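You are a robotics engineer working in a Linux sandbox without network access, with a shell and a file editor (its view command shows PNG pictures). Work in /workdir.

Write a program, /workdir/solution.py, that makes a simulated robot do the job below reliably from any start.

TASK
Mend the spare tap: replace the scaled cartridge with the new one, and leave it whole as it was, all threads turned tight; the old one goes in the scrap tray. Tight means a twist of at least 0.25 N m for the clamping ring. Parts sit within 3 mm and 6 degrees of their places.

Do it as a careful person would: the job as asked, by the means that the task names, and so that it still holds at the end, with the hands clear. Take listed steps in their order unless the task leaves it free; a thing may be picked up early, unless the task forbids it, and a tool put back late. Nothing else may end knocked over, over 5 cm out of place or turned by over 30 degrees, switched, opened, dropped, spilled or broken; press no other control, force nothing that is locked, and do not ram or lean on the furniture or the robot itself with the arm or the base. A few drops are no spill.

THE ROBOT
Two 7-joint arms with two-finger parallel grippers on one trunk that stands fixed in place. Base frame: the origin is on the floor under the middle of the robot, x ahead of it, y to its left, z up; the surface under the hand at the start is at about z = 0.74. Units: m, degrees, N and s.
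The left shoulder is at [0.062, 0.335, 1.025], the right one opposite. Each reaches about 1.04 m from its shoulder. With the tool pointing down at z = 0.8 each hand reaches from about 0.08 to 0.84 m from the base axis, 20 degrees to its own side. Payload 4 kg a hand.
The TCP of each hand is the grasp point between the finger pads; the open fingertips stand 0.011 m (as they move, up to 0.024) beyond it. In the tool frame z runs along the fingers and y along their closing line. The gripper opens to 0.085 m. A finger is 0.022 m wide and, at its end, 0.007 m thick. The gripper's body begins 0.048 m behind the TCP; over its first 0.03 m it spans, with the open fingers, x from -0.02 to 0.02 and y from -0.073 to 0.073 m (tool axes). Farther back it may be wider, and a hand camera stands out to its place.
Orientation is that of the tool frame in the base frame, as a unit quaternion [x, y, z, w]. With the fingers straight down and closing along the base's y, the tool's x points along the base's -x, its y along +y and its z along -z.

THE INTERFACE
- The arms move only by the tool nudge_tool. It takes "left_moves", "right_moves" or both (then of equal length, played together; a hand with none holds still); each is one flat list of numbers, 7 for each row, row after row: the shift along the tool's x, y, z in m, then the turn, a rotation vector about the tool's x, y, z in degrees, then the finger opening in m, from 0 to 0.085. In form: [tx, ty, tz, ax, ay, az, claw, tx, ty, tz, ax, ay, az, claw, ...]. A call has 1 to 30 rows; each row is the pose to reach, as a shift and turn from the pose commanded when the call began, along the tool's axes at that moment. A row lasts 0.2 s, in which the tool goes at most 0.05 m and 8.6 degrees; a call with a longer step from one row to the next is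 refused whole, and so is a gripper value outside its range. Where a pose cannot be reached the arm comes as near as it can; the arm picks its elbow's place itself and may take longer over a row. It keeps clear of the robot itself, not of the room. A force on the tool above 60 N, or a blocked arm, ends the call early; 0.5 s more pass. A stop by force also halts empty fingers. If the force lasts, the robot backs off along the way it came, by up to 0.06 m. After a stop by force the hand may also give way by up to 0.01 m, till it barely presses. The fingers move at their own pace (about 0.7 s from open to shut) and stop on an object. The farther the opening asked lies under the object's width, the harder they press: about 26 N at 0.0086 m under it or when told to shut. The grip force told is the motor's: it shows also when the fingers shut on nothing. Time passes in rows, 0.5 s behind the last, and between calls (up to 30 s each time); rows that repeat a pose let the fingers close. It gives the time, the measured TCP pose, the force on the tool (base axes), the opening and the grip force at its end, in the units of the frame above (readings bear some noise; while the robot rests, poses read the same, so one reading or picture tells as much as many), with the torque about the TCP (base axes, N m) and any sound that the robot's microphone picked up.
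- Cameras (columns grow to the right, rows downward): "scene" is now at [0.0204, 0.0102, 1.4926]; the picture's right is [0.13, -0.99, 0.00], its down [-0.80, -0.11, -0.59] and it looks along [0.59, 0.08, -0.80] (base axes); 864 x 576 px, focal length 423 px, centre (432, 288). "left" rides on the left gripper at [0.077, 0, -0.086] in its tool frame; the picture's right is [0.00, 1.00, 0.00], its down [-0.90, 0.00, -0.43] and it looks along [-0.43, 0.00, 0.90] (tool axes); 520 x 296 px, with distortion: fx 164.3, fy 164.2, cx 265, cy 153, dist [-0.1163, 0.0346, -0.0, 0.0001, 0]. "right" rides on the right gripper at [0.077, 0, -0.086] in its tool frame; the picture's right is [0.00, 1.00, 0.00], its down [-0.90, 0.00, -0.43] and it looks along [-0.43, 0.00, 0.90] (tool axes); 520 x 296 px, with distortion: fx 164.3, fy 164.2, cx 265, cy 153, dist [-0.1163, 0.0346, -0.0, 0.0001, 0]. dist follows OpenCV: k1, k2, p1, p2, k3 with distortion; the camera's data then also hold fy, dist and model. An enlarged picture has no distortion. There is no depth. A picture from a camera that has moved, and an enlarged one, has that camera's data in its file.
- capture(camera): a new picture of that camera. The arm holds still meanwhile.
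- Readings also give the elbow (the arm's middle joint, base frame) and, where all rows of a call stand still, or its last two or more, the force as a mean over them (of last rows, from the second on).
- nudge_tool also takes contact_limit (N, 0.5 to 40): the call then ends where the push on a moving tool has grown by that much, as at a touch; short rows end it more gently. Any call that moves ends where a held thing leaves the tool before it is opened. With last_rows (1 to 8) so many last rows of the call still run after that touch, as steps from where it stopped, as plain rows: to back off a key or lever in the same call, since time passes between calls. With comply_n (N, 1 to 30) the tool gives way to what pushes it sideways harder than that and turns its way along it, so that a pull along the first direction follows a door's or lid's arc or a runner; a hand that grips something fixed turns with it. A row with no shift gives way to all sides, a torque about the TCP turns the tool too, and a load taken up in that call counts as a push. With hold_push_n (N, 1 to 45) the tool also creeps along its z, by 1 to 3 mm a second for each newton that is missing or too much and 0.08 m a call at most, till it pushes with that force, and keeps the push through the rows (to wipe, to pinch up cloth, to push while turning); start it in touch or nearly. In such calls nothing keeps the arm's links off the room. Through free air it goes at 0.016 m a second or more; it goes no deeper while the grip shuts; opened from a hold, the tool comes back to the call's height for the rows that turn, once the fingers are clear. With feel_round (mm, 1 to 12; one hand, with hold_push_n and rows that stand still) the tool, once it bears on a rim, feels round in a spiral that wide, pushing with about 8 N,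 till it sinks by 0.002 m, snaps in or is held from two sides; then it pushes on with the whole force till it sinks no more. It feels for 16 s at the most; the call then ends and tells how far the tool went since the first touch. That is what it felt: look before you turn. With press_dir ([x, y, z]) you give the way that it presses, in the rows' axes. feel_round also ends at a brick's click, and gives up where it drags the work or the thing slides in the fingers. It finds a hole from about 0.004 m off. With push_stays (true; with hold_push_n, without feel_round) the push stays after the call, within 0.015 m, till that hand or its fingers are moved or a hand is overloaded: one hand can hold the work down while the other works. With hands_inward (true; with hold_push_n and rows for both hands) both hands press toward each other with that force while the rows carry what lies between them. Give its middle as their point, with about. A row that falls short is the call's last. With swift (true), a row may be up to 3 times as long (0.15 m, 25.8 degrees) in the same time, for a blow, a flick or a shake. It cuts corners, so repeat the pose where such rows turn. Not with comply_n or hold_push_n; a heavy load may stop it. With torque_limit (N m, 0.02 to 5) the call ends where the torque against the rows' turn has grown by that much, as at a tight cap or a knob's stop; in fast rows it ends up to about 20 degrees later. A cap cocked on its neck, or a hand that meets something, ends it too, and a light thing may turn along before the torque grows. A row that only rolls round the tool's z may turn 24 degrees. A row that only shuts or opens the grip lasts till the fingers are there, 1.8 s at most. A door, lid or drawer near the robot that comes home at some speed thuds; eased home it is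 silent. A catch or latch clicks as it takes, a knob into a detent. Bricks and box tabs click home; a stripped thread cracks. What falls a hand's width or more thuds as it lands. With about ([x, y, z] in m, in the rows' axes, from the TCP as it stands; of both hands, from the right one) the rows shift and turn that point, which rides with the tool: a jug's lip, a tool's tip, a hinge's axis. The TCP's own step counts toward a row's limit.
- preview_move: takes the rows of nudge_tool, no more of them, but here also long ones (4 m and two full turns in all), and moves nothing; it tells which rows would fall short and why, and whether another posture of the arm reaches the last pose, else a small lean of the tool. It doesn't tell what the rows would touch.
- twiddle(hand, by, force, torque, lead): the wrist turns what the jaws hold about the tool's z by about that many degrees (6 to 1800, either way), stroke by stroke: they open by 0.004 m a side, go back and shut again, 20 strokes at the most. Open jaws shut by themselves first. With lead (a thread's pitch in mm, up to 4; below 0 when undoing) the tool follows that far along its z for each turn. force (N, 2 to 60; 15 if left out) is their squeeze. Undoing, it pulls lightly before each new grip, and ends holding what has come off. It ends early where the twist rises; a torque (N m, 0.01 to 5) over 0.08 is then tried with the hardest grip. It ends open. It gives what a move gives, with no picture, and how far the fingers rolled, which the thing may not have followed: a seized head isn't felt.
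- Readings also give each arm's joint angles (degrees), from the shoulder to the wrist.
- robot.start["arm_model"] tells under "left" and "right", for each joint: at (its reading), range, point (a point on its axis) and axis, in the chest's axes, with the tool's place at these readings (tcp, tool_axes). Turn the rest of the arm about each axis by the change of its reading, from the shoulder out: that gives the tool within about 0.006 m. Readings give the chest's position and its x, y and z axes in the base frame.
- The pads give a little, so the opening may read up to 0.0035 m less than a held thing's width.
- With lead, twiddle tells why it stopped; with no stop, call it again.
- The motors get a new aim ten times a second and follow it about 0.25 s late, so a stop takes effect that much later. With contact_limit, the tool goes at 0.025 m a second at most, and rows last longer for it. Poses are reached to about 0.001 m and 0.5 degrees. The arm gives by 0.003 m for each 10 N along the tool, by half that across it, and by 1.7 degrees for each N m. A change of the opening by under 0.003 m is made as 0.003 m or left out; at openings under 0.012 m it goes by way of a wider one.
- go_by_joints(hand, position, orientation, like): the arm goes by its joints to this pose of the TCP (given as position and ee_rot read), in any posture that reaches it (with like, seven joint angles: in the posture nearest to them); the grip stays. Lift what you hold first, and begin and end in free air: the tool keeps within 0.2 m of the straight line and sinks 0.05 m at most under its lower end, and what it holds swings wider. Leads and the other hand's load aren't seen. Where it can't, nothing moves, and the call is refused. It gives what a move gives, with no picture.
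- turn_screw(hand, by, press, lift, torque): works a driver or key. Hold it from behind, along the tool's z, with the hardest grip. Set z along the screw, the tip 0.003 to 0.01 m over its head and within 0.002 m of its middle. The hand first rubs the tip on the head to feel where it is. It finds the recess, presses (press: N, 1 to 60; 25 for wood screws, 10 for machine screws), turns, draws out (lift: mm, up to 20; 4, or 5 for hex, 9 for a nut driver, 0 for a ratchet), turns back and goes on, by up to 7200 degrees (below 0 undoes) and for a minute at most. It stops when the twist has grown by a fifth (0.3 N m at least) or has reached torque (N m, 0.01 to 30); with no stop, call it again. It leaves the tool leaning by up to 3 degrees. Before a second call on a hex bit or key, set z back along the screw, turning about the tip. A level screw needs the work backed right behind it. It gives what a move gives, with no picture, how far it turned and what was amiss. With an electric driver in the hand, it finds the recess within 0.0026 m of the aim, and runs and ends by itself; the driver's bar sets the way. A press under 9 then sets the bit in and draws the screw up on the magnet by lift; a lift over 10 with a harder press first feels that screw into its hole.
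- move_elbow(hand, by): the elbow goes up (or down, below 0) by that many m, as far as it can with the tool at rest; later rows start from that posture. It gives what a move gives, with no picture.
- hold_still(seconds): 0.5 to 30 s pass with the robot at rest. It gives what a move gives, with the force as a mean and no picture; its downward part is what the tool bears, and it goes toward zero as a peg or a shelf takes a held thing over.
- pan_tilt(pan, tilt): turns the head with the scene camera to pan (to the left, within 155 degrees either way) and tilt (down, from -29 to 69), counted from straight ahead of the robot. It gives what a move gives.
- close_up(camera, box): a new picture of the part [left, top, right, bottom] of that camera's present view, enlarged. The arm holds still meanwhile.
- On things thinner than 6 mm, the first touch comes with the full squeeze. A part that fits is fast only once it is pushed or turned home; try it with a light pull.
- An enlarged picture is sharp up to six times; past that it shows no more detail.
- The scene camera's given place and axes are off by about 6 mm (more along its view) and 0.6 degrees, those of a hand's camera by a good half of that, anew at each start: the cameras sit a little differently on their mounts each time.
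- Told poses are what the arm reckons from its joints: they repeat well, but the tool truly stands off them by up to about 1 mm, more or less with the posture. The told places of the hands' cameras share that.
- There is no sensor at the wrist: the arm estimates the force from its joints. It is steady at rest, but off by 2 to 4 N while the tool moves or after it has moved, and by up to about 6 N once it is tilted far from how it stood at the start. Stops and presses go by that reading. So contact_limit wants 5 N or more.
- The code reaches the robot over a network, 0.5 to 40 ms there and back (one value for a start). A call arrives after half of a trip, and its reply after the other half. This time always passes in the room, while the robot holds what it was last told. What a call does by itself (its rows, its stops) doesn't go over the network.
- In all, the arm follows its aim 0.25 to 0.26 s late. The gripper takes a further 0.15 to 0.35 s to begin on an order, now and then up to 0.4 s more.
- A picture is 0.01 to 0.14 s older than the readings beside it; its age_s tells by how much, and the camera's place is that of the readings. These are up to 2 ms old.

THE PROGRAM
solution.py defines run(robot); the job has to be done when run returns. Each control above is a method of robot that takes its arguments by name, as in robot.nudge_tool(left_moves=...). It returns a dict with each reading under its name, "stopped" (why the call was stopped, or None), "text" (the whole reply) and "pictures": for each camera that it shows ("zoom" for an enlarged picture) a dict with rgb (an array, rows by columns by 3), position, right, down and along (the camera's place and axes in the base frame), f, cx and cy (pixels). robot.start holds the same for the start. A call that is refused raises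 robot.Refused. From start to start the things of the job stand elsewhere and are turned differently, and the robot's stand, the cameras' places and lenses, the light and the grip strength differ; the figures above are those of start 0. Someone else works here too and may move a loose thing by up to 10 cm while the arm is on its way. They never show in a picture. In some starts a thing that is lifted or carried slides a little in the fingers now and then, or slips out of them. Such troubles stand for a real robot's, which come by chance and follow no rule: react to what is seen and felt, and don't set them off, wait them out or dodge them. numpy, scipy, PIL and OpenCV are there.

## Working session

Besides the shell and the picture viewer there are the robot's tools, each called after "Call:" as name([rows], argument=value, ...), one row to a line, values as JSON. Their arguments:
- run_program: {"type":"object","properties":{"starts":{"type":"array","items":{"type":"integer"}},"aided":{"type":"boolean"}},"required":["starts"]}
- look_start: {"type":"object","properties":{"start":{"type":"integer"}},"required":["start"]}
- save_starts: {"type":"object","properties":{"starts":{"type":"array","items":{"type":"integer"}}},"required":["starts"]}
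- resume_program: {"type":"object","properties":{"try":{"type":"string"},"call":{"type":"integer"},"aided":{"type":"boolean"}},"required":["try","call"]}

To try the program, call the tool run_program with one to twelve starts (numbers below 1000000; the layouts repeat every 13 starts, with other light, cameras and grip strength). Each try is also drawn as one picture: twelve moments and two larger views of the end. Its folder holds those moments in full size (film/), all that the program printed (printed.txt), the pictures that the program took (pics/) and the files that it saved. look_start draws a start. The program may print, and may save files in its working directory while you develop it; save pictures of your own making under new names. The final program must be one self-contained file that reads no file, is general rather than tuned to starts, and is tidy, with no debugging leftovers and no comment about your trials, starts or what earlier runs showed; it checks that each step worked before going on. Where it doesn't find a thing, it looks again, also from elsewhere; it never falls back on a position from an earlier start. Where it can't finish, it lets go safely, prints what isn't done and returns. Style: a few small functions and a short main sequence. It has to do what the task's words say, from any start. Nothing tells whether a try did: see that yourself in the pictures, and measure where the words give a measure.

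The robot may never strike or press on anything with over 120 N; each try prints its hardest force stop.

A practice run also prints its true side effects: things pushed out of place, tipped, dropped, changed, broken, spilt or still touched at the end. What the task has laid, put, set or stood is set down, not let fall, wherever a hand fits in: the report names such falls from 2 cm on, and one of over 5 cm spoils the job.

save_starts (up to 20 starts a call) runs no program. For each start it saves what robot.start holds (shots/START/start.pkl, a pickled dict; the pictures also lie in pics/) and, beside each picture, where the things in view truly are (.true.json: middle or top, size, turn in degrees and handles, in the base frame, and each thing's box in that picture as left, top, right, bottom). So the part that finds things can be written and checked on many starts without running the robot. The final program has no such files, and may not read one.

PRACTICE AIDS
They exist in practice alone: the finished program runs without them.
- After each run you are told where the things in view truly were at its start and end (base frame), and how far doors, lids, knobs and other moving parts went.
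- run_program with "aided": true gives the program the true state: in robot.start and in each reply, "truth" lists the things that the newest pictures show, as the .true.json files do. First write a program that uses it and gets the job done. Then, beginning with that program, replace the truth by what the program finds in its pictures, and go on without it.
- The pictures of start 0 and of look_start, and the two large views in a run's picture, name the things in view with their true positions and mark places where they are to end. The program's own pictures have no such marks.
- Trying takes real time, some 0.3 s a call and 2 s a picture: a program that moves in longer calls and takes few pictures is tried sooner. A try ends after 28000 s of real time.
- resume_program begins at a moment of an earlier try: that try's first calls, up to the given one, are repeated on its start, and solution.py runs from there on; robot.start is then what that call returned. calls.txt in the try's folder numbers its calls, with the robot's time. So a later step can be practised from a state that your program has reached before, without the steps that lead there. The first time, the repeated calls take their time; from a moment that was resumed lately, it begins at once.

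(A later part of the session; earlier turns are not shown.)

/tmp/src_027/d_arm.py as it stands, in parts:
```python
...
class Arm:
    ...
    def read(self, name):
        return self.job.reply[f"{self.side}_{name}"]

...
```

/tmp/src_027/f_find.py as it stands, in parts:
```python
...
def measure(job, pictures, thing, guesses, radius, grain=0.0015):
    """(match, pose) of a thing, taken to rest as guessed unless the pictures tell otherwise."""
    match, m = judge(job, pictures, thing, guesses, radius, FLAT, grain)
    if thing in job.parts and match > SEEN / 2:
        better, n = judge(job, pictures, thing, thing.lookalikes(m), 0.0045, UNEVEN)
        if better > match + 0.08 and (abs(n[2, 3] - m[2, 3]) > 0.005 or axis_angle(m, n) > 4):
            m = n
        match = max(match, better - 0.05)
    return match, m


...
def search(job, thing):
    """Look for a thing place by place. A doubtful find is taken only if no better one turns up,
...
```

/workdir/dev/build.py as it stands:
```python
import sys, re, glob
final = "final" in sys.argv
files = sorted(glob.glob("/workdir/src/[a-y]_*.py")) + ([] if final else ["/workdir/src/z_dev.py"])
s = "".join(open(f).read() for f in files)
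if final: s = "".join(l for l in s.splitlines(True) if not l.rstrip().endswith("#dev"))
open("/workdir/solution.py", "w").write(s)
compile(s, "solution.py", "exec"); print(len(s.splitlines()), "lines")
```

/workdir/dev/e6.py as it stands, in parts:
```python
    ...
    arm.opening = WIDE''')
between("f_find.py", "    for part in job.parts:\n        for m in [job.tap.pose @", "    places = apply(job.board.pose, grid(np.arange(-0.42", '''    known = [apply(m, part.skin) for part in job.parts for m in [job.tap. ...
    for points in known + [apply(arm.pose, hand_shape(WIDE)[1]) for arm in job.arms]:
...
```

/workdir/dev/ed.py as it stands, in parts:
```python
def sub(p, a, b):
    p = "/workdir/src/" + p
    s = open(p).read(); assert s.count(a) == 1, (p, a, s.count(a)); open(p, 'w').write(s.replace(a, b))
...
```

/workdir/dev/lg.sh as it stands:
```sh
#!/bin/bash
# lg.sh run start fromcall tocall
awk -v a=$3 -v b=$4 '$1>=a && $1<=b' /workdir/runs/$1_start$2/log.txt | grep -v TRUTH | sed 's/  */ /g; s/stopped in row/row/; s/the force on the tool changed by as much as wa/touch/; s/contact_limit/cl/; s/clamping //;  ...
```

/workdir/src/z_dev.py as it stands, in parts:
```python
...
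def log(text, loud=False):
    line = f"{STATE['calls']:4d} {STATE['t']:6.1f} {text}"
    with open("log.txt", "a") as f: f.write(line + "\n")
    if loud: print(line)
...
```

Call:
run_program(starts=[52,53,54,55,56,57,58,59,60,61,62,63], aided=true)

```text
start 52: the program ran to its end; ended at 457 s after 254 calls; force stops 0; side effects: none; picture: runs/027_start52/film.png
truly, at the start (base frame, m): new cartridge middle [0.471, -0.118, 0.757], turned 95.0 degrees; domed shroud middle [0.643, 0.06, 0.878], turned 0.0 degrees; mixer lever middle [0.643, 0.027, 0.905], turned 0.0 degrees; tap scrap top [0.608, 0.23, 0.752], turned -90.0 degrees
truly, at the end (base frame, m): new cartridge middle [0.643, 0.059, 0.875], turned 0.0 degrees; domed shroud middle [0.643, 0.06, 0.878], turned -1.0 degrees; mixer lever middle [0.643, 0.027, 0.905], turned 0.0 degrees; scaled cartridge middle [0.607, 0.231, 0.787], turned 0.0 degrees; tap scrap top [0.608, 0.23, 0.752], turned -90.0 degrees; scrap tray middle [0.608, 0.23, 0.76], turned -90.0 degrees
The tap is mended.
 254  457.4 END real 513

start 53: the program ran to its end; ended at 533 s after 303 calls; force stops 0; side effects: none; picture: runs/027_start53/film.png
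truly, at the start (base frame, m): new cartridge middle [0.416, 0.019, 0.756], turned -92.0 degrees; domed shroud middle [0.593, 0.06, 0.878], turned 0.0 degrees; mixer lever middle [0.593, 0.027, 0.905], turned 0.0 degrees; tap scrap top [0.558, 0.23, 0.752], turned -90.0 degrees
truly, at the end (base frame, m): new cartridge middle [0.593, 0.059, 0.875], turned 0.0 degrees; domed shroud middle [0.593, 0.06, 0.878], turned 1.0 degrees; mixer lever middle [0.592, 0.027, 0.905], turned 0.0 degrees; scaled cartridge middle [0.559, 0.229, 0.787], turned 0.0 degrees; tap scrap top [0.558, 0.23, 0.752], turned -90.0 degrees; scrap tray middle [0.558, 0.23, 0.76], turned -90.0 degrees
Trying again: the new cartridge slipped out of the hand.
  34   67.7 MISHAP the new cartridge slipped out of the hand
Trying again: the lever slipped out of the hand.
 268  472.2 MISHAP the lever slipped out of the hand
The tap is mended.
 303  532.8 END real 596

start 54: the program ran to its end; ended at 402 s after 233 calls; force stops 0; side effects: none; picture: runs/027_start54/film.png
truly, at the start (base frame, m): new cartridge middle [0.562, -0.29, 0.783], turned 83.0 degrees; domed shroud middle [0.643, -0.04, 0.878], turned 0.0 degrees; mixer lever middle [0.643, -0.073, 0.905], turned 0.0 degrees; tap scrap top [0.608, 0.13, 0.752], turned -90.0 degrees; scrap tray middle [0.608, 0.13, 0.76], turned -90.0 degrees; spare tap middle [0.643, -0.073, 0.812], turned 0.0 degrees; red work board middle [0.663, -0.065, 0.744], turned -90.0 degrees
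truly, at the end (base frame, m): new cartridge middle [0.644, -0.041, 0.875], turned 0.0 degrees; domed shroud middle [0.643, -0.04, 0.878], turned 0.0 degrees; mixer lever middle [0.643, -0.073, 0.905], turned 0.0 degrees; scaled cartridge middle [0.602, 0.129, 0.787], turned 0.0 degrees; tap scrap top [0.608, 0.13, 0.752], turned -90.0 degrees
The tap is mended.
 233  401.9 END real 466

start 55: the program ran to its end; ended at 440 s after 258 calls; force stops 0; side effects: none; picture: runs/027_start55/film.png
truly, at the start (base frame, m): new cartridge middle [0.542, -0.283, 0.783], turned 144.0 degrees; domed shroud middle [0.643, -0.04, 0.878], turned 0.0 degrees; mixer lever middle [0.643, -0.073, 0.905], turned 0.0 degrees; tap scrap top [0.608, 0.13, 0.752], turned -90.0 degrees
truly, at the end (base frame, m): new cartridge middle [0.643, -0.041, 0.875], turned 1.0 degrees; domed shroud middle [0.643, -0.04, 0.878], turned -1.0 degrees; mixer lever middle [0.643, -0.073, 0.905], turned 0.0 degrees; scaled cartridge middle [0.603, 0.128, 0.787], turned 0.0 degrees; tap scrap top [0.608, 0.13, 0.752], turned -90.0 degrees
The tap is mended.
 258  439.6 END real 515

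start 56: the program ran to its end; ended at 460 s after 266 calls; force stops 0; side effects: none; picture: runs/027_start56/film.png
truly, at the start (base frame, m): new cartridge middle [0.402, -0.011, 0.759], turned 101.0 degrees; domed shroud middle [0.593, 0.06, 0.878], turned 0.0 degrees; mixer lever middle [0.593, 0.027, 0.905], turned 0.0 degrees; tap scrap top [0.558, 0.23, 0.752], turned -90.0 degrees; scrap tray middle [0.558, 0.23, 0.76], turned -90.0 degrees
truly, at the end (base frame, m): new cartridge middle [0.594, 0.058, 0.875], turned 0.0 degrees; domed shroud middle [0.593, 0.059, 0.878], turned 1.0 degrees; mixer lever middle [0.593, 0.026, 0.905], turned 0.0 degrees; scaled cartridge middle [0.559, 0.228, 0.787], turned 0.0 degrees; tap scrap top [0.558, 0.23, 0.752], turned -90.0 degrees; scrap tray middle [0.558, 0.23, 0.76], turned -90.0 degrees
The tap is mended.
 266  460.0 END real 536

start 57: the program ran to its end; ended at 488 s after 278 calls; force stops 0; side effects: none; picture: runs/027_start57/film.png
truly, at the start (base frame, m): new cartridge middle [0.556, -0.203, 0.783], turned -40.0 degrees; domed shroud middle [0.643, 0.06, 0.878], turned 0.0 degrees; mixer lever middle [0.643, 0.027, 0.905], turned 0.0 degrees; tap scrap top [0.608, 0.23, 0.752], turned -90.0 degrees; scrap tray middle [0.608, 0.23, 0.76], turned -90.0 degrees
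truly, at the end (base frame, m): new cartridge middle [0.643, 0.058, 0.875], turned 2.0 degrees; domed shroud middle [0.643, 0.06, 0.878], turned 0.0 degrees; mixer lever middle [0.643, 0.027, 0.905], turned 1.0 degrees; scaled cartridge middle [0.607, 0.228, 0.787], turned 0.0 degrees; tap scrap top [0.608, 0.23, 0.752], turned -90.0 degrees; scrap tray middle [0.608, 0.23, 0.76], turned -90.0 degrees
Trying again: the clamping ring is not where it was.
 155  294.9 MISHAP the clamping ring is not where it was
The tap is mended.
 278  488.5 END real 552

start 58: the program ran to its end; ended at 447 s after 259 calls; force stops 0; side effects: none; picture: runs/027_start58/film.png
truly, at the start (base frame, m): new cartridge middle [0.503, -0.302, 0.783], turned -9.0 degrees; domed shroud middle [0.593, -0.09, 0.878], turned 0.0 degrees; mixer lever middle [0.593, -0.123, 0.905], turned 0.0 degrees; tap scrap top [0.558, 0.08, 0.752], turned -90.0 degrees; scrap tray middle [0.558, 0.08, 0.76], turned -90.0 degrees; spare tap middle [0.593, -0.123, 0.812], turned 0.0 degrees; red work board middle [0.613, -0.115, 0.744], turned -90.0 degrees
truly, at the end (base frame, m): new cartridge middle [0.593, -0.091, 0.875], turned 0.0 degrees; domed shroud middle [0.593, -0.09, 0.878], turned 88.0 degrees; mixer lever middle [0.593, -0.123, 0.905], turned 0.0 degrees; scaled cartridge middle [0.558, 0.078, 0.787], turned 0.0 degrees; tap scrap top [0.558, 0.08, 0.752], turned -90.0 degrees; spare tap middle [0.593, -0.123, 0.812], turned 0.0 degrees
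Trying again: the shroud is not where it was.
 203  348.7 MISHAP the shroud is not where it was
The tap is mended.
 259  447.1 END real 506

start 59: the program ran to its end; ended at 427 s after 237 calls; force stops 0; side effects: none; picture: runs/027_start59/film.png
truly, at the start (base frame, m): new cartridge middle [0.543, -0.159, 0.783], turned 144.0 degrees; domed shroud middle [0.643, 0.01, 0.878], turned 0.0 degrees; mixer lever middle [0.643, -0.023, 0.905], turned 0.0 degrees; tap scrap top [0.608, 0.18, 0.752], turned -90.0 degrees; spare tap middle [0.643, -0.024, 0.812], turned 0.0 degrees
truly, at the end (base frame, m): new cartridge middle [0.643, 0.009, 0.875], turned 0.0 degrees; domed shroud middle [0.643, 0.01, 0.878], turned -2.0 degrees; mixer lever middle [0.643, -0.023, 0.905], turned 0.0 degrees; scaled cartridge middle [0.608, 0.179, 0.787], turned 0.0 degrees; tap scrap top [0.608, 0.18, 0.752], turned -90.0 degrees; scrap tray middle [0.608, 0.18, 0.76], turned -90.0 degrees
The tap is mended.
 237  427.2 END real 469

start 60: the program ran to its end; ended at 461 s after 255 calls; force stops 0; side effects: none; picture: runs/027_start60/film.png
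truly, at the start (base frame, m): new cartridge middle [0.611, -0.227, 0.783], turned -87.0 degrees; domed shroud middle [0.643, 0.01, 0.878], turned 0.0 degrees; mixer lever middle [0.643, -0.023, 0.905], turned 0.0 degrees; tap scrap top [0.608, 0.18, 0.752], turned -90.0 degrees; scrap tray middle [0.608, 0.18, 0.76], turned -90.0 degrees
truly, at the end (base frame, m): new cartridge middle [0.644, 0.008, 0.875], turned 1.0 degrees; domed shroud middle [0.644, 0.01, 0.878], turned -2.0 degrees; mixer lever middle [0.644, -0.023, 0.905], turned 1.0 degrees; scaled cartridge middle [0.61, 0.181, 0.787], turned 0.0 degrees; tap scrap top [0.609, 0.18, 0.752], turned -90.0 degrees; scrap tray middle [0.609, 0.18, 0.76], turned -90.0 degrees
The tap is mended.
 255  461.3 END real 529

start 61: the program ran to its end; ended at 455 s after 260 calls; force stops 0; side effects: none; picture: runs/027_start61/film.png
truly, at the start (base frame, m): new cartridge middle [0.541, -0.154, 0.783], turned -12.0 degrees; domed shroud middle [0.643, 0.06, 0.878], turned 0.0 degrees; mixer lever middle [0.643, 0.027, 0.905], turned 0.0 degrees; tap scrap top [0.608, 0.23, 0.752], turned -90.0 degrees; scrap tray middle [0.608, 0.23, 0.76], turned -90.0 degrees
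truly, at the end (base frame, m): new cartridge middle [0.642, 0.059, 0.875], turned 1.0 degrees; domed shroud middle [0.642, 0.06, 0.878], turned 1.0 degrees; mixer lever middle [0.643, 0.027, 0.905], turned 1.0 degrees; scaled cartridge middle [0.608, 0.229, 0.787], turned 1.0 degrees; tap scrap top [0.608, 0.23, 0.752], turned -90.0 degrees; scrap tray middle [0.608, 0.23, 0.76], turned -90.0 degrees
Trying again: the clamping ring slipped out of the hand.
 140  262.0 MISHAP the clamping ring slipped out of the hand
The tap is mended.
 260  454.6 END real 509

start 62: the program ran to its end; ended at 521 s after 293 calls; force stops 0; side effects: none; picture: runs/027_start62/film.png
truly, at the start (base frame, m): new cartridge middle [0.491, 0.001, 0.783], turned -35.0 degrees; domed shroud middle [0.593, 0.11, 0.878], turned 0.0 degrees; mixer lever middle [0.593, 0.077, 0.905], turned 0.0 degrees; tap scrap top [0.558, 0.28, 0.752], turned -90.0 degrees; spare tap middle [0.593, 0.076, 0.812], turned 0.0 degrees; red work board middle [0.613, 0.085, 0.744], turned -90.0 degrees
truly, at the end (base frame, m): new cartridge middle [0.593, 0.108, 0.875], turned 0.0 degrees; domed shroud middle [0.593, 0.11, 0.878], turned -4.0 degrees; mixer lever middle [0.594, 0.077, 0.905], turned 1.0 degrees; scaled cartridge middle [0.557, 0.279, 0.787], turned 0.0 degrees; tap scrap top [0.558, 0.28, 0.752], turned -90.0 degrees; scrap tray middle [0.558, 0.28, 0.76], turned -90.0 degrees
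Trying again: the clamping ring is not where it was.
 134  244.6 MISHAP the clamping ring is not where it was
Trying again: the lever slipped out of the hand.
 236  414.6 MISHAP the lever slipped out of the hand
The tap is mended.
 293  520.8 END real 608

start 63: the program ran to its end; ended at 417 s after 232 calls; force stops 0; side effects: none; picture: runs/027_start63/film.png
truly, at the start (base frame, m): new cartridge middle [0.537, 0.003, 0.783], turned 163.0 degrees; domed shroud middle [0.643, 0.01, 0.878], turned 0.0 degrees; mixer lever middle [0.643, -0.023, 0.905], turned 0.0 degrees; tap scrap top [0.608, 0.18, 0.752], turned -90.0 degrees; scrap tray middle [0.608, 0.18, 0.76], turned -90.0 degrees
truly, at the end (base frame, m): new cartridge middle [0.643, 0.009, 0.875], turned -2.0 degrees; domed shroud middle [0.643, 0.01, 0.878], turned 1.0 degrees; mixer lever middle [0.643, -0.023, 0.905], turned 0.0 degrees; scaled cartridge middle [0.607, 0.18, 0.787], turned 0.0 degrees; tap scrap top [0.608, 0.18, 0.752], turned -90.0 degrees; scrap tray middle [0.608, 0.18, 0.76], turned -90.0 degrees
Trying again: the lever lies otherwise than it seemed.
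 208  381.6 MISHAP the lever lies otherwise than it seemed
The tap is mended.
 232  417.5 END real 509
```

```bash
cd /workdir/dev; for x in "57 150 168" "58 198 216" "62 130 147" "63 203 214"; do echo == $x; W=200 ./lg.sh 027 $x | grep -E "FIT|MISHAP|FOUND|HOLD"; done; grep -h "set down\|FIT.*ring" ../runs/027_start57/log.txt | cut -c1-180 | head
```

```text
== 57 150 168
 155 294.9 FIT 29 ring match=0.03 col=0.00 p=[ 0.4725 -0.1126 0.7396] h=59.8 tilt=0.1 TRUE [0.456, -0.058, 0.747] yaw -13.0 tilt 0 err=[ 16.5 -54.6 0.1]
 155 294.9 MISHAP the ring is not where it was
 166 314.2 FIT 30 ring match=0.71 col=1.00 p=[ 0.4552 -0.0584 0.7396] h=-1.6 tilt=0.0 TRUE [0.456, -0.058, 0.747] yaw -13.0 tilt 0 err=[-0.8 -0.4 0.1]
 166 314.2 FIT 31 ring match=0.78 col=1.00 p=[ 0.4552 -0.0578 0.7381] h=-2.0 tilt=0.7 TRUE [0.456, -0.058, 0.747] yaw -13.0 tilt 0 err=[-0.8 0.1 -1.4]
 166 314.2 FIT 32 ring match=0.15 col=0.54 p=[ 0.4533 -0.0638 0.7627] h=-96.2 tilt=90.0 TRUE [0.456, -0.058, 0.747] yaw -13.0 tilt 0 err=[-1.9 1.7 15.7]
 166 314.2 FIT 33 ring match=0.20 col=0.68 p=[ 0.4548 -0.0659 0.7575] h=91.3 tilt=102.6 TRUE [0.456, -0.058, 0.747] yaw -13.0 tilt 0 err=[-0.6 -0.6 8.8]
 166 314.2 FIT 34 ring match=0.47 col=0.85 p=[ 0.4552 -0.0583 0.7546] h=179.2 tilt=180.0 TRUE [0.456, -0.058, 0.747] yaw -13.0 tilt 0 err=[-0.8 -0.3 0.1]
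 166 314.2 FIT 35 ring match=0.78 col=1.00 p=[ 0.4552 -0.0578 0.7381] h=178.6 tilt=0.7 TRUE [0.456, -0.058, 0.747] yaw -13.0 tilt 0 err=[-0.8 0.1 -1.4]
 166 314.2 FOUND ring views 3 at [ 0.4455 -0.0549 0.7546] match 0.83 [ 0.4552 -0.0584 0.7471] tilt 0 TRUE [0.456, -0.058, 0.747] tilt 0
== 58 198 216
 203 348.7 FIT 33 shroud match=0.02 col=1.00 p=[ 0.3996 -0.0175 0.7398] h=-89.8 tilt=0.2 TRUE [0.393, 0.04, 0.753] yaw -6.0 tilt 0 err=[ 6.6 -57.5 0.3]
 203 348.7 MISHAP the shroud is not where it was
 215 369.4 FIT 34 shroud match=0.54 col=1.00 p=[0.3928 0.0411 0.7398] h=-0.6 tilt=0.0 TRUE [0.393, 0.04, 0.753] yaw -6.0 tilt 0 err=[-0.2 1.1 0.3]
 215 369.4 FIT 35 shroud match=0.69 col=1.00 p=[0.3928 0.04 0.7373] h=-1.3 tilt=1.3 TRUE [0.393, 0.04, 0.753] yaw -6.0 tilt 0 err=[-0.1 0.1 -2.3]
 215 369.4 FIT 36 shroud match=0.14 col=1.00 p=[0.3962 0.0424 0.7662] h=94.1 tilt=90.0 TRUE [0.393, 0.04, 0.753] yaw -6.0 tilt 0 err=[ 3.9 -10.5 13.2]
 215 369.4 FIT 37 shroud match=0.31 col=1.00 p=[0.3954 0.0451 0.7668] h=178.1 tilt=180.0 TRUE [0.393, 0.04, 0.753] yaw -6.0 tilt 0 err=[2.4 5.1 0.3]
 215 369.4 FIT 38 shroud match=0.69 col=1.00 p=[0.3928 0.0399 0.7373] h=177.6 tilt=1.3 TRUE [0.393, 0.04, 0.753] yaw -6.0 tilt 0 err=[-0.1 0.1 -2.3]
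 215 369.4 FOUND shroud views 3 at [0.3885 0.0416 0.7548] match 0.64 [0.3929 0.0402 0.7508] tilt 1 TRUE [0.393, 0.04, 0.753] tilt 0
== 62 130 147
 134 244.6 FIT 26 ring match=0.02 col=0.00 p=[ 0.4072 -0.0414 0.7404] h=60.1 tilt=0.1 
 134 244.6 MISHAP the ring is not where it was
 145 265.7 FIT 27 ring match=0.73 col=1.00 p=[ 0.4217 -0.1282 0.7404] h=-0.7 tilt=0.0 TRUE [0.423, -0.128, 0.747] yaw -82.0 tilt 0 err=[-1.3 -0.2 0.9]
 145 265.7 FIT 28 ring match=0.84 col=1.00 p=[ 0.4217 -0.1278 0.7389] h=-1.2 tilt=0.8 TRUE [0.423, -0.128, 0.747] yaw -82.0 tilt 0 err=[-1.3 0.1 -0.6]
 145 265.7 FIT 29 ring match=0.16 col=0.64 p=[ 0.4131 -0.1281 0.7635] h=168.0 tilt=90.0 TRUE [0.423, -0.128, 0.747] yaw -82.0 tilt 0 err=[-2.5 -1.7 16.5]
 145 265.7 FIT 30 ring match=0.19 col=0.61 p=[ 0.4132 -0.1266 0.7588] h=-33.7 tilt=100.3 TRUE [0.423, -0.128, 0.747] yaw -82.0 tilt 0 err=[-2.5 0.1 10.4]
 145 265.7 FIT 31 ring match=0.48 col=0.85 p=[ 0.4217 -0.1282 0.7554] h=179.4 tilt=180.0 TRUE [0.423, -0.128, 0.747] yaw -82.0 tilt 0 err=[-1.3 -0.2 0.9]
 145 265.7 FIT 32 ring match=0.84 col=1.00 p=[ 0.4217 -0.1278 0.7389] h=179.0 tilt=0.7 TRUE [0.423, -0.128, 0.747] yaw -82.0 tilt 0 err=[-1.3 0.1 -0.6]
 145 265.7 FOUND ring views 3 at [ 0.4177 -0.1217 0.7554] match 0.89 [ 0.4217 -0.1282 0.7479] tilt 0 TRUE [0.423, -0.128, 0.747] tilt 0
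== 63 203 214
 208 381.6 FIT 38 lever match=0.57 col=1.00 p=[0.46 0.0498 0.74 ] h=-89.8 tilt=0.2 TRUE [0.46, 0.017, 0.753] yaw 0.0 tilt 0 err=[-0. 1. -0.1]
 208 381.6 FIT 39 lever match=0.67 col=1.00 p=[0.4598 0.0511 0.7403] h=-89.4 tilt=6.2 TRUE [0.46, 0.017, 0.753] yaw 0.0 tilt 0 err=[ 0. 1.4 -0.4]
 208 381.6 MISHAP the lever lies otherwise than it seemed
 211 384.4 FIT 40 lever match=0.55 col=1.00 p=[0.4602 0.0505 0.7403] h=-89.6 tilt=6.2 TRUE [0.46, 0.017, 0.753] yaw 0.0 tilt 0 err=[ 0.4 0.7 -0.4]
 211 384.4 FIT 41 lever match=0.69 col=1.00 p=[0.4605 0.05 0.7402] h=-89.0 tilt=1.3 TRUE [0.46, 0.017, 0.753] yaw 0.0 tilt 0 err=[ 0.5 1.1 -0. ]
  38   85.3 set down new cartridge high 0.0002
  61  126.3 set down lever high 0.0029
  72  146.8 set down shroud high -0.0000
 117  239.2 set down clamping ring high -0.0017
 130  259.5 set down scaled cartridge high -0.0003
 155  294.9 FIT 29 clamping ring match=0.03 col=0.00 p=[ 0.4725 -0.1126  0.7396] h=59.8 tilt=0.1 TRUE [0.456, -0.058, 0.747] yaw -13.0 tilt 0 err=[ 16.5 -54.6   0.1]
 166  314.2 FIT 30 clamping ring match=0.71 col=1.00 p=[ 0.4552 -0.0584  0.7396] h=-1.6 tilt=0.0 TRUE [0.456, -0.058, 0.747] yaw -13.0 tilt 0 err=[-0.8 -0.4  0.1]
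 166  314.2 FIT 31 clamping ring match=0.78 col=1.00 p=[ 0.4552 -0.0578  0.7381] h=-2.0 tilt=0.7 TRUE [0.456, -0.058, 0.747] yaw -13.0 tilt 0 err=[-0.8  0.1 -1.4]
 166  314.2 FIT 32 clamping ring match=0.15 col=0.54 p=[ 0.4533 -0.0638  0.7627] h=-96.2 tilt=90.0 TRUE [0.456, -0.058, 0.747] yaw -13.0 tilt 0 err=[-1.9  1.7 15.7]
 166  314.2 FIT 33 clamping ring match=0.20 col=0.68 p=[ 0.4548 -0.0659  0.7575] h=91.3 tilt=102.6 TRUE [0.456, -0.058, 0.747] yaw -13.0 tilt 0 err=[-0.6 -0.6  8.8]
```

```bash
cd /workdir/dev; python3 - <<'EOF'
import glob,re
rows=[]
for f in sorted(glob.glob('/workdir/runs/02[3-7]_start*/log.txt')):
    L=[l for l in open(f) if ' FIT ' in l and 'PADS' not in l]
    by={}
    for l in L: by.setdefault(l.split()[0],[]).append(l)
    for c,ls in by.items():
        if len(ls)!=2 or ' tap ' in ls[1] or ' tap ' in ls[0] or 'TRUE' not in ls[0] or 'tray' in ls[0]: continue
        g=lambda l,k: float(re.search(k+r'([-0-9.]+)',l)[1])
        m0,m1,t0,t1=g(ls[0],'match='),g(ls[1],'match='),g(ls[0],'tilt='),g(ls[1],'tilt=')
        tt=float(re.search(r'tilt (\d+)',ls[0])[1])
        if abs(t1-t0)>4 and m1>m0+0.04: rows.append((m1-m0,f[14:25],c,ls[0].split()[4],m0,m1,t0,t1,tt,abs(t1-tt)<abs(t0-tt)))
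for r in sorted(rows): print("%.2f"%r[0],*r[1:])
EOF
grep -h "tight\|idle" ../runs/027*/log.txt | cut -c1-80 | paste - - | head -14
```

```text
0.05 025_start46 679 scaled 0.07 0.12 0.0 90.0 90.0 True
0.05 026_start50 185 lever 0.36 0.41 90.3 99.1 0.0 False
0.05 024_start40 364 scaled 0.06 0.11 0.0 90.0 0.0 False
0.05 024_start42 196 new 0.05 0.1 3.0 14.7 118.0 True
0.05 024_start40 37 new 0.12 0.17 2.0 13.6 90.0 True
0.06 026_start48 262 shroud 0.52 0.58 10.5 14.8 16.0 True
0.06 023_start40 72 lever 0.44 0.5 0.0 11.3 180.0 True
0.06 023_start47 428 scaled 0.41 0.47 15.3 24.7 90.0 True
0.06 024_start43 36 new 0.12 0.18 2.5 14.9 90.0 True
0.06 024_start46 302 scaled 0.06 0.12 0.0 90.0 0.0 False
0.06 026_start50 156 lever 0.35 0.41 90.3 101.1 0.0 False
0.07 025_start47 163 lever 0.56 0.63 4.5 0.2 0.0 True
0.07 024_start40 1201 scaled 0.08 0.15 0.0 90.0 0.0 False
0.07 023_start45 476 scaled 0.27 0.34 28.0 35.9 125.0 True
0.07 024_start40 1026 scaled 0.07 0.14 0.0 90.0 0.0 False
0.07 024_start40 1118 scaled 0.2 0.27 2.2 29.7 0.0 False
0.07 024_start46 115 lever 0.37 0.44 90.3 84.0 90.0 False
0.07 025_start42 947 scaled 0.04 0.11 0.0 90.0 90.0 True
0.07 026_start50 214 lever 0.36 0.43 90.3 99.1 0.0 False
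0.07 024_start40 638 scaled 0.21 0.28 3.6 29.6 0.0 False
0.08 024_start46 152 lever 0.34 0.42 90.3 84.1 90.0 False
0.08 025_start42 1063 new 0.04 0.12 0.0 90.0 0.0 False
0.08 023_start45 513 scaled 0.26 0.34 142.8 154.2 125.0 False
0.08 023_start46 113 lever 0.32 0.4 109.7 120.0 137.0 True
0.08 024_start40 1045 scaled 0.06 0.14 0.0 90.0 0.0 False
0.08 024_start40 1286 new 0.2 0.28 2.6 29.2 90.0 True
0.08 024_start46 170 lever 0.36 0.44 90.3 84.0 90.0 False
0.08 024_start46 316 scaled 0.06 0.14 0.0 90.0 0.0 False
0.08 024_start46 97 lever 0.36 0.44 90.3 83.8 90.0 False
0.08 025_start47 112 lever 0.26 0.34 1.9 17.3 33.0 True
0.09 023_start47 389 scaled 0.38 0.47 15.5 25.4 90.0 True
0.09 025_start40 479 scaled 0.19 0.28 0.3 29.4 90.0 True
0.10 023_start47 353 scaled 0.38 0.48 15.6 25.7 90.0 True
0.10 026_start48 146 lever 0.37 0.47 90.3 85.9 90.0 False
0.10 027_start63 208 lever 0.57 0.67 0.2 6.2 0.0 False
0.11 023_start45 412 clamping 0.4 0.51 3.7 14.6 90.0 True
0.11 023_start45 415 clamping 0.31 0.42 14.6 19.0 90.0 True
0.11 023_start46 110 lever 0.3 0.41 99.0 109.7 137.0 True
0.11 024_start40 280 scaled 0.21 0.32 4.1 12.2 0.0 False
0.12 023_start45 538 scaled 0.23 0.35 28.0 35.2 125.0 True
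0.12 024_start40 503 scaled 0.19 0.31 2.9 12.8 0.0 False
0.12 025_start47 620 scaled 0.07 0.19 0.0 90.0 90.0 True
0.12 023_start47 465 scaled 0.43 0.55 13.5 21.5 90.0 True
0.13 025_start43 358 clamping 0.38 0.51 152.0 147.3 139.0 True
0.13 025_start46 154 shroud 0.48 0.61 6.2 15.7 16.0 True
0.14 027_start63 211 lever 0.55 0.69 6.2 1.3 0.0 True
0.14 024_start40 819 scaled 0.21 0.35 3.2 11.1 0.0 False
0.14 025_start46 426 clamping 0.51 0.65 0.0 17.0 180.0 True
0.14 025_start47 448 clamping 0.53 0.67 13.6 19.6 21.0 True
0.15 023_start45 524 scaled 0.23 0.38 28.0 37.9 125.0 True
0.15 024_start40 214 scaled 0.21 0.36 3.3 11.4 0.0 False
0.15 024_start40 752 scaled 0.21 0.36 3.2 11.2 0.0 False
0.15 026_start50 286 lever 0.24 0.39 90.3 96.3 0.0 False
0.16 024_start40 887 scaled 0.19 0.35 2.2 11.4 0.0 False
0.16 024_start40 437 scaled 0.21 0.37 2.8 11.5 0.0 False
0.16 023_start45 499 scaled 0.24 0.4 28.0 37.1 125.0 True
0.17 026_start48 209 shroud 0.47 0.64 4.8 15.2 15.0 True
0.18 024_start45 377 scaled 0.12 0.3 1.6 14.4 0.0 False
0.18 026_start49 449 clamping 0.37 0.55 180.0 172.6 169.0 True
0.19 024_start45 755 scaled 0.1 0.29 1.8 14.2 0.0 False
0.19 024_start45 501 scaled 0.11 0.3 2.7 14.0 0.0 False
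0.19 026_start49 558 clamping 0.31 0.5 180.0 174.9 166.0 True
0.20 023_start45 561 scaled 0.2 0.4 28.0 37.4 125.0 True
0.20 024_start45 628 scaled 0.11 0.31 2.1 14.7 0.0 False
0.20 025_start45 336 shroud 0.42 0.62 5.6 14.8 15.0 True
0.20 026_start49 539 clamping 0.31 0.51 180.0 174.2 167.0 True
0.21 024_start43 106 lever 0.38 0.59 180.0 175.8 180.0 False
0.21 024_start45 251 scaled 0.1 0.31 2.2 13.9 0.0 False
0.21 024_start45 982 new 0.11 0.32 1.8 13.8 90.0 True
0.22 024_start42 212 new 0.21 0.43 112.0 116.5 118.0 True
0.23 024_start46 73 lever 0.37 0.6 180.0 175.2 180.0 False
0.23 025_start45 265 lever 0.35 0.58 90.3 84.9 90.0 False
0.25 026_start39 687 scaled 0.18 0.43 0.6 41.6 46.0 True
0.26 026_start41 55 lever 0.37 0.63 171.6 178.5 180.0 True
0.26 026_start49 354 shroud 0.19 0.45 2.0 37.2 40.0 True
0.28 026_start49 473 clamping 0.32 0.6 180.0 168.9 168.0 True
0.30 026_start41 331 clamping 0.45 0.75 5.8 20.7 21.0 True
0.30 026_start49 264 shroud 0.18 0.48 2.3 36.5 40.0 True
0.31 026_start39 208 shroud 0.27 0.58 1.8 18.2 21.0 True
0.31 026_start49 497 clamping 0.4 0.71 180.0 168.7 168.0 True
0.31 026_start49 520 clamping 0.39 0.7 180.0 168.4 168.0 True
0.31 025_start47 326 shroud 0.47 0.78 136.9 141.0 139.0 True
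0.33 023_start40 242 clamping 0.28 0.61 17.0 25.2 25.0 True
0.33 025_start45 399 shroud 0.2 0.53 1.7 36.2 40.0 True
0.33 025_start45 524 clamping 0.43 0.76 168.4 161.5 162.0 True
0.34 026_start48 447 clamping 0.51 0.85 173.1 179.8 180.0 True
0.34 026_start48 493 clamping 0.51 0.85 173.4 179.7 180.0 True
0.35 025_start43 262 shroud 0.26 0.61 3.8 37.2 40.0 True
0.35 026_start51 657 new 0.14 0.49 1.4 57.4 58.0 True
0.37 026_start41 228 shroud 0.27 0.64 2.7 36.9 40.0 True
 177  324.6 idle 0.05 grip 32.6	 210  388.6 tight True ring z 0.0001
 194  359.0 idle 0.08 grip 27.9	 240  429.4 tight True ring z 0.0001
 152  262.0 idle 0.12 grip 33.0	 188  326.8 tight True ring z 0.0000
 156  274.6 idle 0.07 grip 26.4	 212  357.6 tight True ring z 0.0002
 174  317.7 idle 0.07 grip 32.8	 222  392.5 tight True ring z 0.0001
 189  349.4 idle 0.04 grip 44.2	 234  420.6 tight True ring z 0.0001
 161  272.9 idle 0.21 grip 30.4	 199  340.6 tight True ring z 0.0001
 153  287.4 idle 0.09 grip 34.9	 193  356.8 tight True ring z 0.0001
 177  329.0 idle 0.02 grip 31.5	 211  393.2 tight True ring z 0.0001
 177  319.2 idle 0.16 grip 39.3	 216  386.8 tight True ring z 0.0001
 171  307.1 idle 0.15 grip 38.6	 208  371.3 tight True ring z 0.0001
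 149  279.8 idle 0.11 grip 36.3	 185  345.8 tight True ring z 0.0001
```

View /workdir/runs/027_start53/film.png

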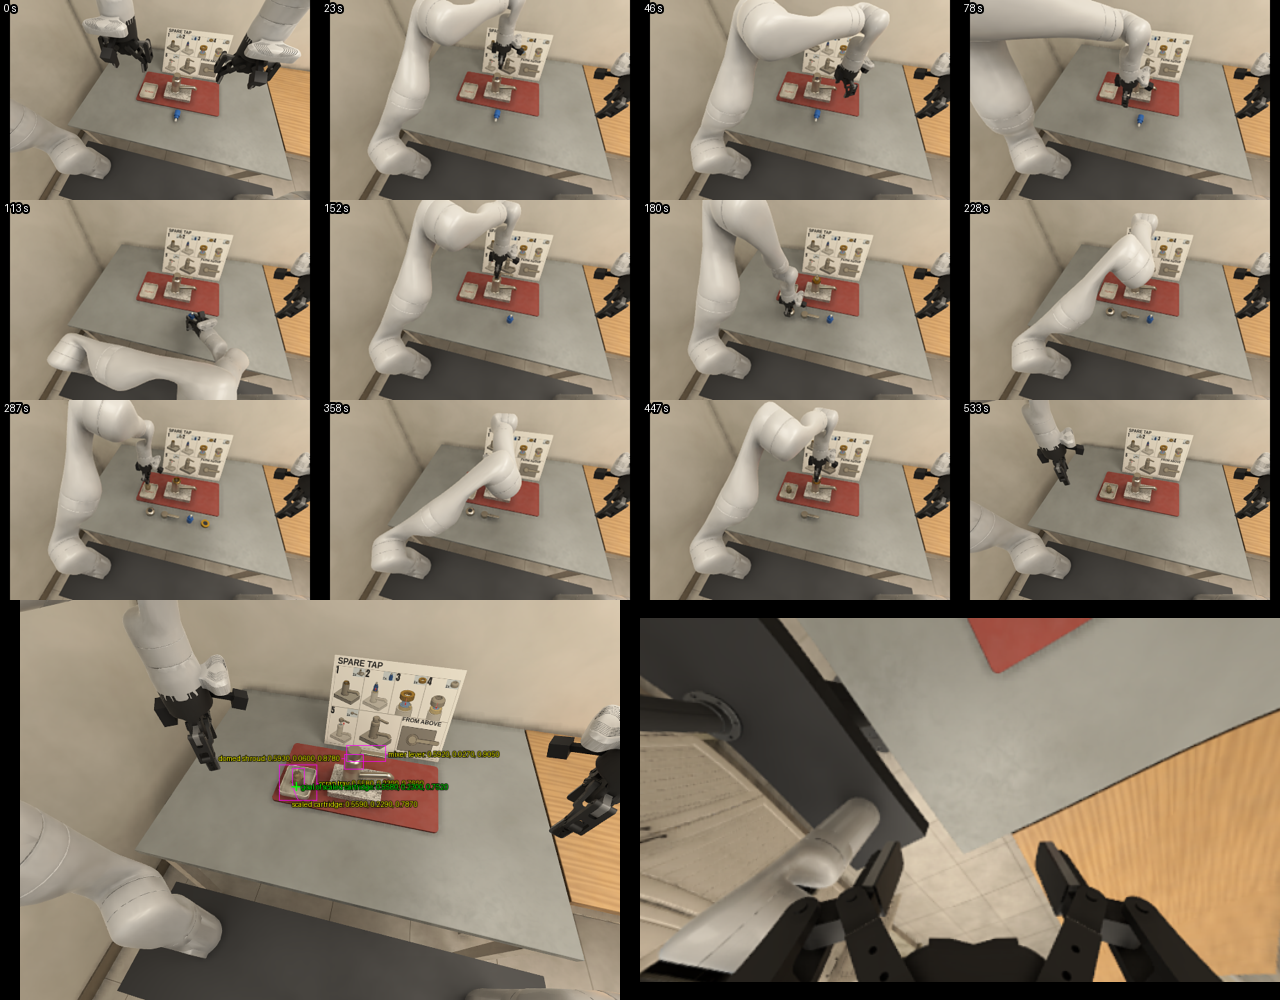

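```bash
cd /workdir/dev; python3 - <<'EOF'
from ed import *
sub("f_find.py","better > match + 0.08","better > match + 0.12")
import glob,re
for f in sorted(glob.glob('/workdir/runs/027_start*/log.txt')):
    L=open(f).read().split('\n'); i=[k for k,l in enumerate(L) if 'tight True' in l][0]
    idle=[l.split()[3] for l in L if ' idle ' in l]
    j=max(k for k in range(i) if ' turned ' in L[k])
    print(f[14:25],'idle',idle,L[j].split()[2:],[re.search(r'Tz=(\S+)',l)[1] for l in L[j-1:i] if 'Tz=' in l],[re.search(r' h=(\S+)',l)[1] for l in L[j-1:i] if 'Tz=' in l])
EOF
grep -h "press \|put_on" ../runs/027*/log.txt | awk '{$1="";$2="";print}' | sort | cut -c1-70 | column -c 220
```

```text
027_start52 idle ['0.05'] ['turned', '148', 'stopped', 'True', 'ring', 'z', '0.0001'] ['0.02', '0.63', '0.64', '0.7', '0.09', '-0.02'] ['-45.0', '-45.5', '-46.8', '-48.5', '-49.5', '-49.5']
027_start53 idle ['0.08'] ['turned', '123', 'stopped', 'True', 'ring', 'z', '0.0001'] ['-0.11', '0.64', '0.58', '0.61', '0.76', '0.09', '-0.1'] ['-48.8', '-48.9', '-50.3', '-51.4', '-52.8', '-54.3', '-54.3']
027_start54 idle ['0.12'] ['turned', '161', 'stopped', 'True', 'ring', 'z', '0.0000'] ['-0.69', '0.17', '0.46', '0.58', '0.53', '-0.09', '0.03'] ['-4.9', '-4.9', '-6.2', '-7.3', '-8.9', '-9.9', '-9.9']
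027_start55 idle ['0.07'] ['turned', '126', 'stopped', 'True', 'ring', 'z', '0.0002'] ['-0.04', '0.45', '0.33', '0.35', '0.3', '0.27', '0.13', '0.21', '0.42', '0.31', '0.33', '0.43', '0.57', '0.07', '0.05'] ['29.4', '29.0', '27.3', '25.9', '24.4', '22.6', '21.1', '19.7', '18.5', '16.9', '15.5', '14.5', '13.0', '11.9', '11.9']
027_start56 idle ['0.07'] ['turned', '25', 'stopped', 'True', 'ring', 'z', '0.0001'] ['-0.45', '0.24', '0.27', '0.4', '0.49', '0.51', '-0.13', '-0.21'] ['-78.1', '-78.2', '-79.7', '-81.0', '-82.6', '-83.8', '-85.1', '-85.1']
027_start57 idle ['0.04'] ['turned', '118', 'stopped', 'True', 'ring', 'z', '0.0001'] ['-0.17', '0.37', '0.65', '0.43', '0.75', '0.06', '-0.05'] ['-50.1', '-50.1', '-51.7', '-52.9', '-54.3', '-55.3', '-55.3']
027_start58 idle ['0.21'] ['turned', '146', 'stopped', 'True', 'ring', 'z', '0.0001'] ['-0.29', '0.45', '0.63', '0.74', '0.91', '0.04', '0.2'] ['-5.0', '-5.3', '-6.5', '-7.9', '-9.3', '-10.3', '-10.3']
027_start59 idle ['0.09'] ['turned', '152', 'stopped', 'True', 'ring', 'z', '0.0001'] ['-0.16', '0.35', '0.31', '0.16', '0.32', '0.51', '0.39', '0.74', '0.06', '0.12'] ['-47.1', '-47.6', '-49.0', '-50.6', '-52.1', '-53.5', '-54.7', '-56.3', '-57.4', '-57.2']
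027_start60 idle ['0.02'] ['turned', '127', 'stopped', 'True', 'ring', 'z', '0.0001'] ['0.08', '0.41', '0.59', '0.67', '0.13', '0.07'] ['-54.5', '-54.8', '-56.1', '-57.5', '-58.6', '-58.6']
027_start61 idle ['0.16'] ['turned', '145', 'stopped', 'True', 'ring', 'z', '0.0001'] ['0.07', '0.37', '0.42', '0.48', '0.35', '0.48', '0.42', '0.59', '0.6', '0.08', '0.18'] ['-41.9', '-42.2', '-43.8', '-45.5', '-46.9', '-48.2', '-49.6', '-51.2', '-52.5', '-53.6', '-53.5']
027_start62 idle ['0.15'] ['turned', '146', 'stopped', 'True', 'ring', 'z', '0.0001'] ['0.13', '0.72', '0.45', '0.57', '0.7', '0.18', '-0.05'] ['-52.9', '-53.4', '-54.6', '-56.3', '-57.4', '-58.8', '-58.8']
027_start63 idle ['0.11'] ['turned', '157', 'stopped', 'True', 'ring', 'z', '0.0001'] ['-0.14', '0.48', '0.23', '0.5', '0.62', '0.52', '-0.02', '0.08'] ['-51.0', '-51.3', '-52.8', '-54.3', '-55.4', '-56.8', '-57.9', '-57.9']bash: column: command not found
```

```bash
cd /workdir/dev; python3 - <<'EOF'
import glob,re
for f in sorted(glob.glob('/workdir/runs/027_start*/log.txt')):
    L=open(f).read().split('\n'); i=[k for k,l in enumerate(L) if 'tight True' in l][0]
    T=lambda ls:[re.search(r'clampin (\[.*?\]) y(\S+)',l).groups() for l in ls if 'TRUTH' in l and 'clampin' in l]
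    a,b=T(L[:i]),T(L[i:])
    print(f[14:25],[x[1] for x in a],'|',b[:2], [l.split()[3] for l in L[:i] if ' turned ' in l][-6:])
EOF
```

```text
027_start52 ['0.0', '0.0', '-142.0', '123.0', '25.0', '-67.0', '17.0', '17.0', '17.0', '17.0', '44.0', '99.0', '155.0'] | [('[0.643, 0.06, 0.874]', '0.0')] ['45', '261', '44', '261', '44', '148']
027_start53 ['0.0', '0.0', '-136.0', '113.0', '5.0', '-102.0', '-58.0', '-58.0', '-43.0', '13.0', '65.0'] | [('[0.593, 0.06, 0.874]', '-75.0'), ('[0.593, 0.06, 0.874]', '-75.0')] ['59', '107', '167', '28', '11', '123']
027_start54 ['0.0', '0.0', '96.0', '2.0', '-85.0', '-177.0', '34.0', '34.0', '34.0', '56.0', '112.0', '166.0'] | [('[0.643, -0.04, 0.874]', '16.0'), ('[0.643, -0.04, 0.874]', '16.0')] ['42', '265', '39', '266', '40', '161']
027_start55 ['0.0', '0.0', '98.0', '3.0', '-89.0', '-179.0', '29.0', '29.0', '29.0', '53.0', '88.0', '144.0'] | [('[0.643, -0.04, 0.874]', '13.0'), ('[0.643, -0.04, 0.874]', '13.0')] ['42', '266', '40', '265', '40', '126']
027_start56 ['0.0', '0.0', '-139.0', '109.0', '-1.0', '-111.0', '-65.0', '-65.0', '-65.0', '-37.0', '32.0', '85.0'] | [('[0.593, 0.059, 0.874]', '-82.0'), ('[0.593, 0.059, 0.874]', '-82.0')] ['100', '251', '54', '44', '96', '25']
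027_start57 ['0.0', '0.0', '-147.0', '121.0', '28.0', '-66.0', '-13.0', '-13.0', '6.0', '75.0', '127.0'] | [('[0.643, 0.06, 0.874]', '-31.0')] ['150', '131', '264', '45', '36', '118']
027_start58 ['0.0', '0.0', '100.0', '-12.0', '-125.0', '124.0', '15.0', '-126.0', '-127.0', '-110.0', '-53.0', '4.0'] | [('[0.593, -0.09, 0.874]', '-143.0'), ('[0.593, -0.09, 0.874]', '-143.0')] ['65', '244', '61', '244', '58', '146']
027_start59 ['0.0', '0.0', '-144.0', '129.0', '45.0', '-42.0', '48.0', '47.0', '47.0', '78.0', '134.0', '-174.0'] | [('[0.643, 0.01, 0.874]', '33.0')] ['35', '274', '32', '270', '37', '152']
027_start60 ['0.0', '0.0', '-147.0', '128.0', '42.0', '-40.0', '25.0', '25.0', '26.0', '64.0', '118.0', '172.0'] | [('[0.644, 0.01, 0.874]', '10.0')] ['271', '34', '269', '37', '32', '127']
027_start61 ['0.0', '0.0', '-146.0', '117.0', '22.0', '-71.0', '-15.0', '-15.0', '5.0', '61.0', '114.0'] | [('[0.642, 0.06, 0.874]', '-30.0')] ['48', '262', '43', '261', '45', '145']
027_start62 ['0.0', '0.0', '-148.0', '96.0', '-16.0', '-125.0', '-82.0', '-82.0', '-60.0', '-4.0', '53.0'] | [('[0.593, 0.11, 0.874]', '-101.0')] ['66', '240', '63', '238', '65', '146']
027_start63 ['0.0', '0.0', '-149.0', '128.0', '44.0', '-43.0', '50.0', '50.0', '50.0', '78.0', '134.0', '-171.0'] | [('[0.643, 0.011, 0.874]', '34.0'), ('[0.643, 0.011, 0.874]', '34.0')] ['37', '272', '35', '272', '32', '157']
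```

```bash
cd /workdir/dev; python3 build.py
```

```text
1635 lines
```

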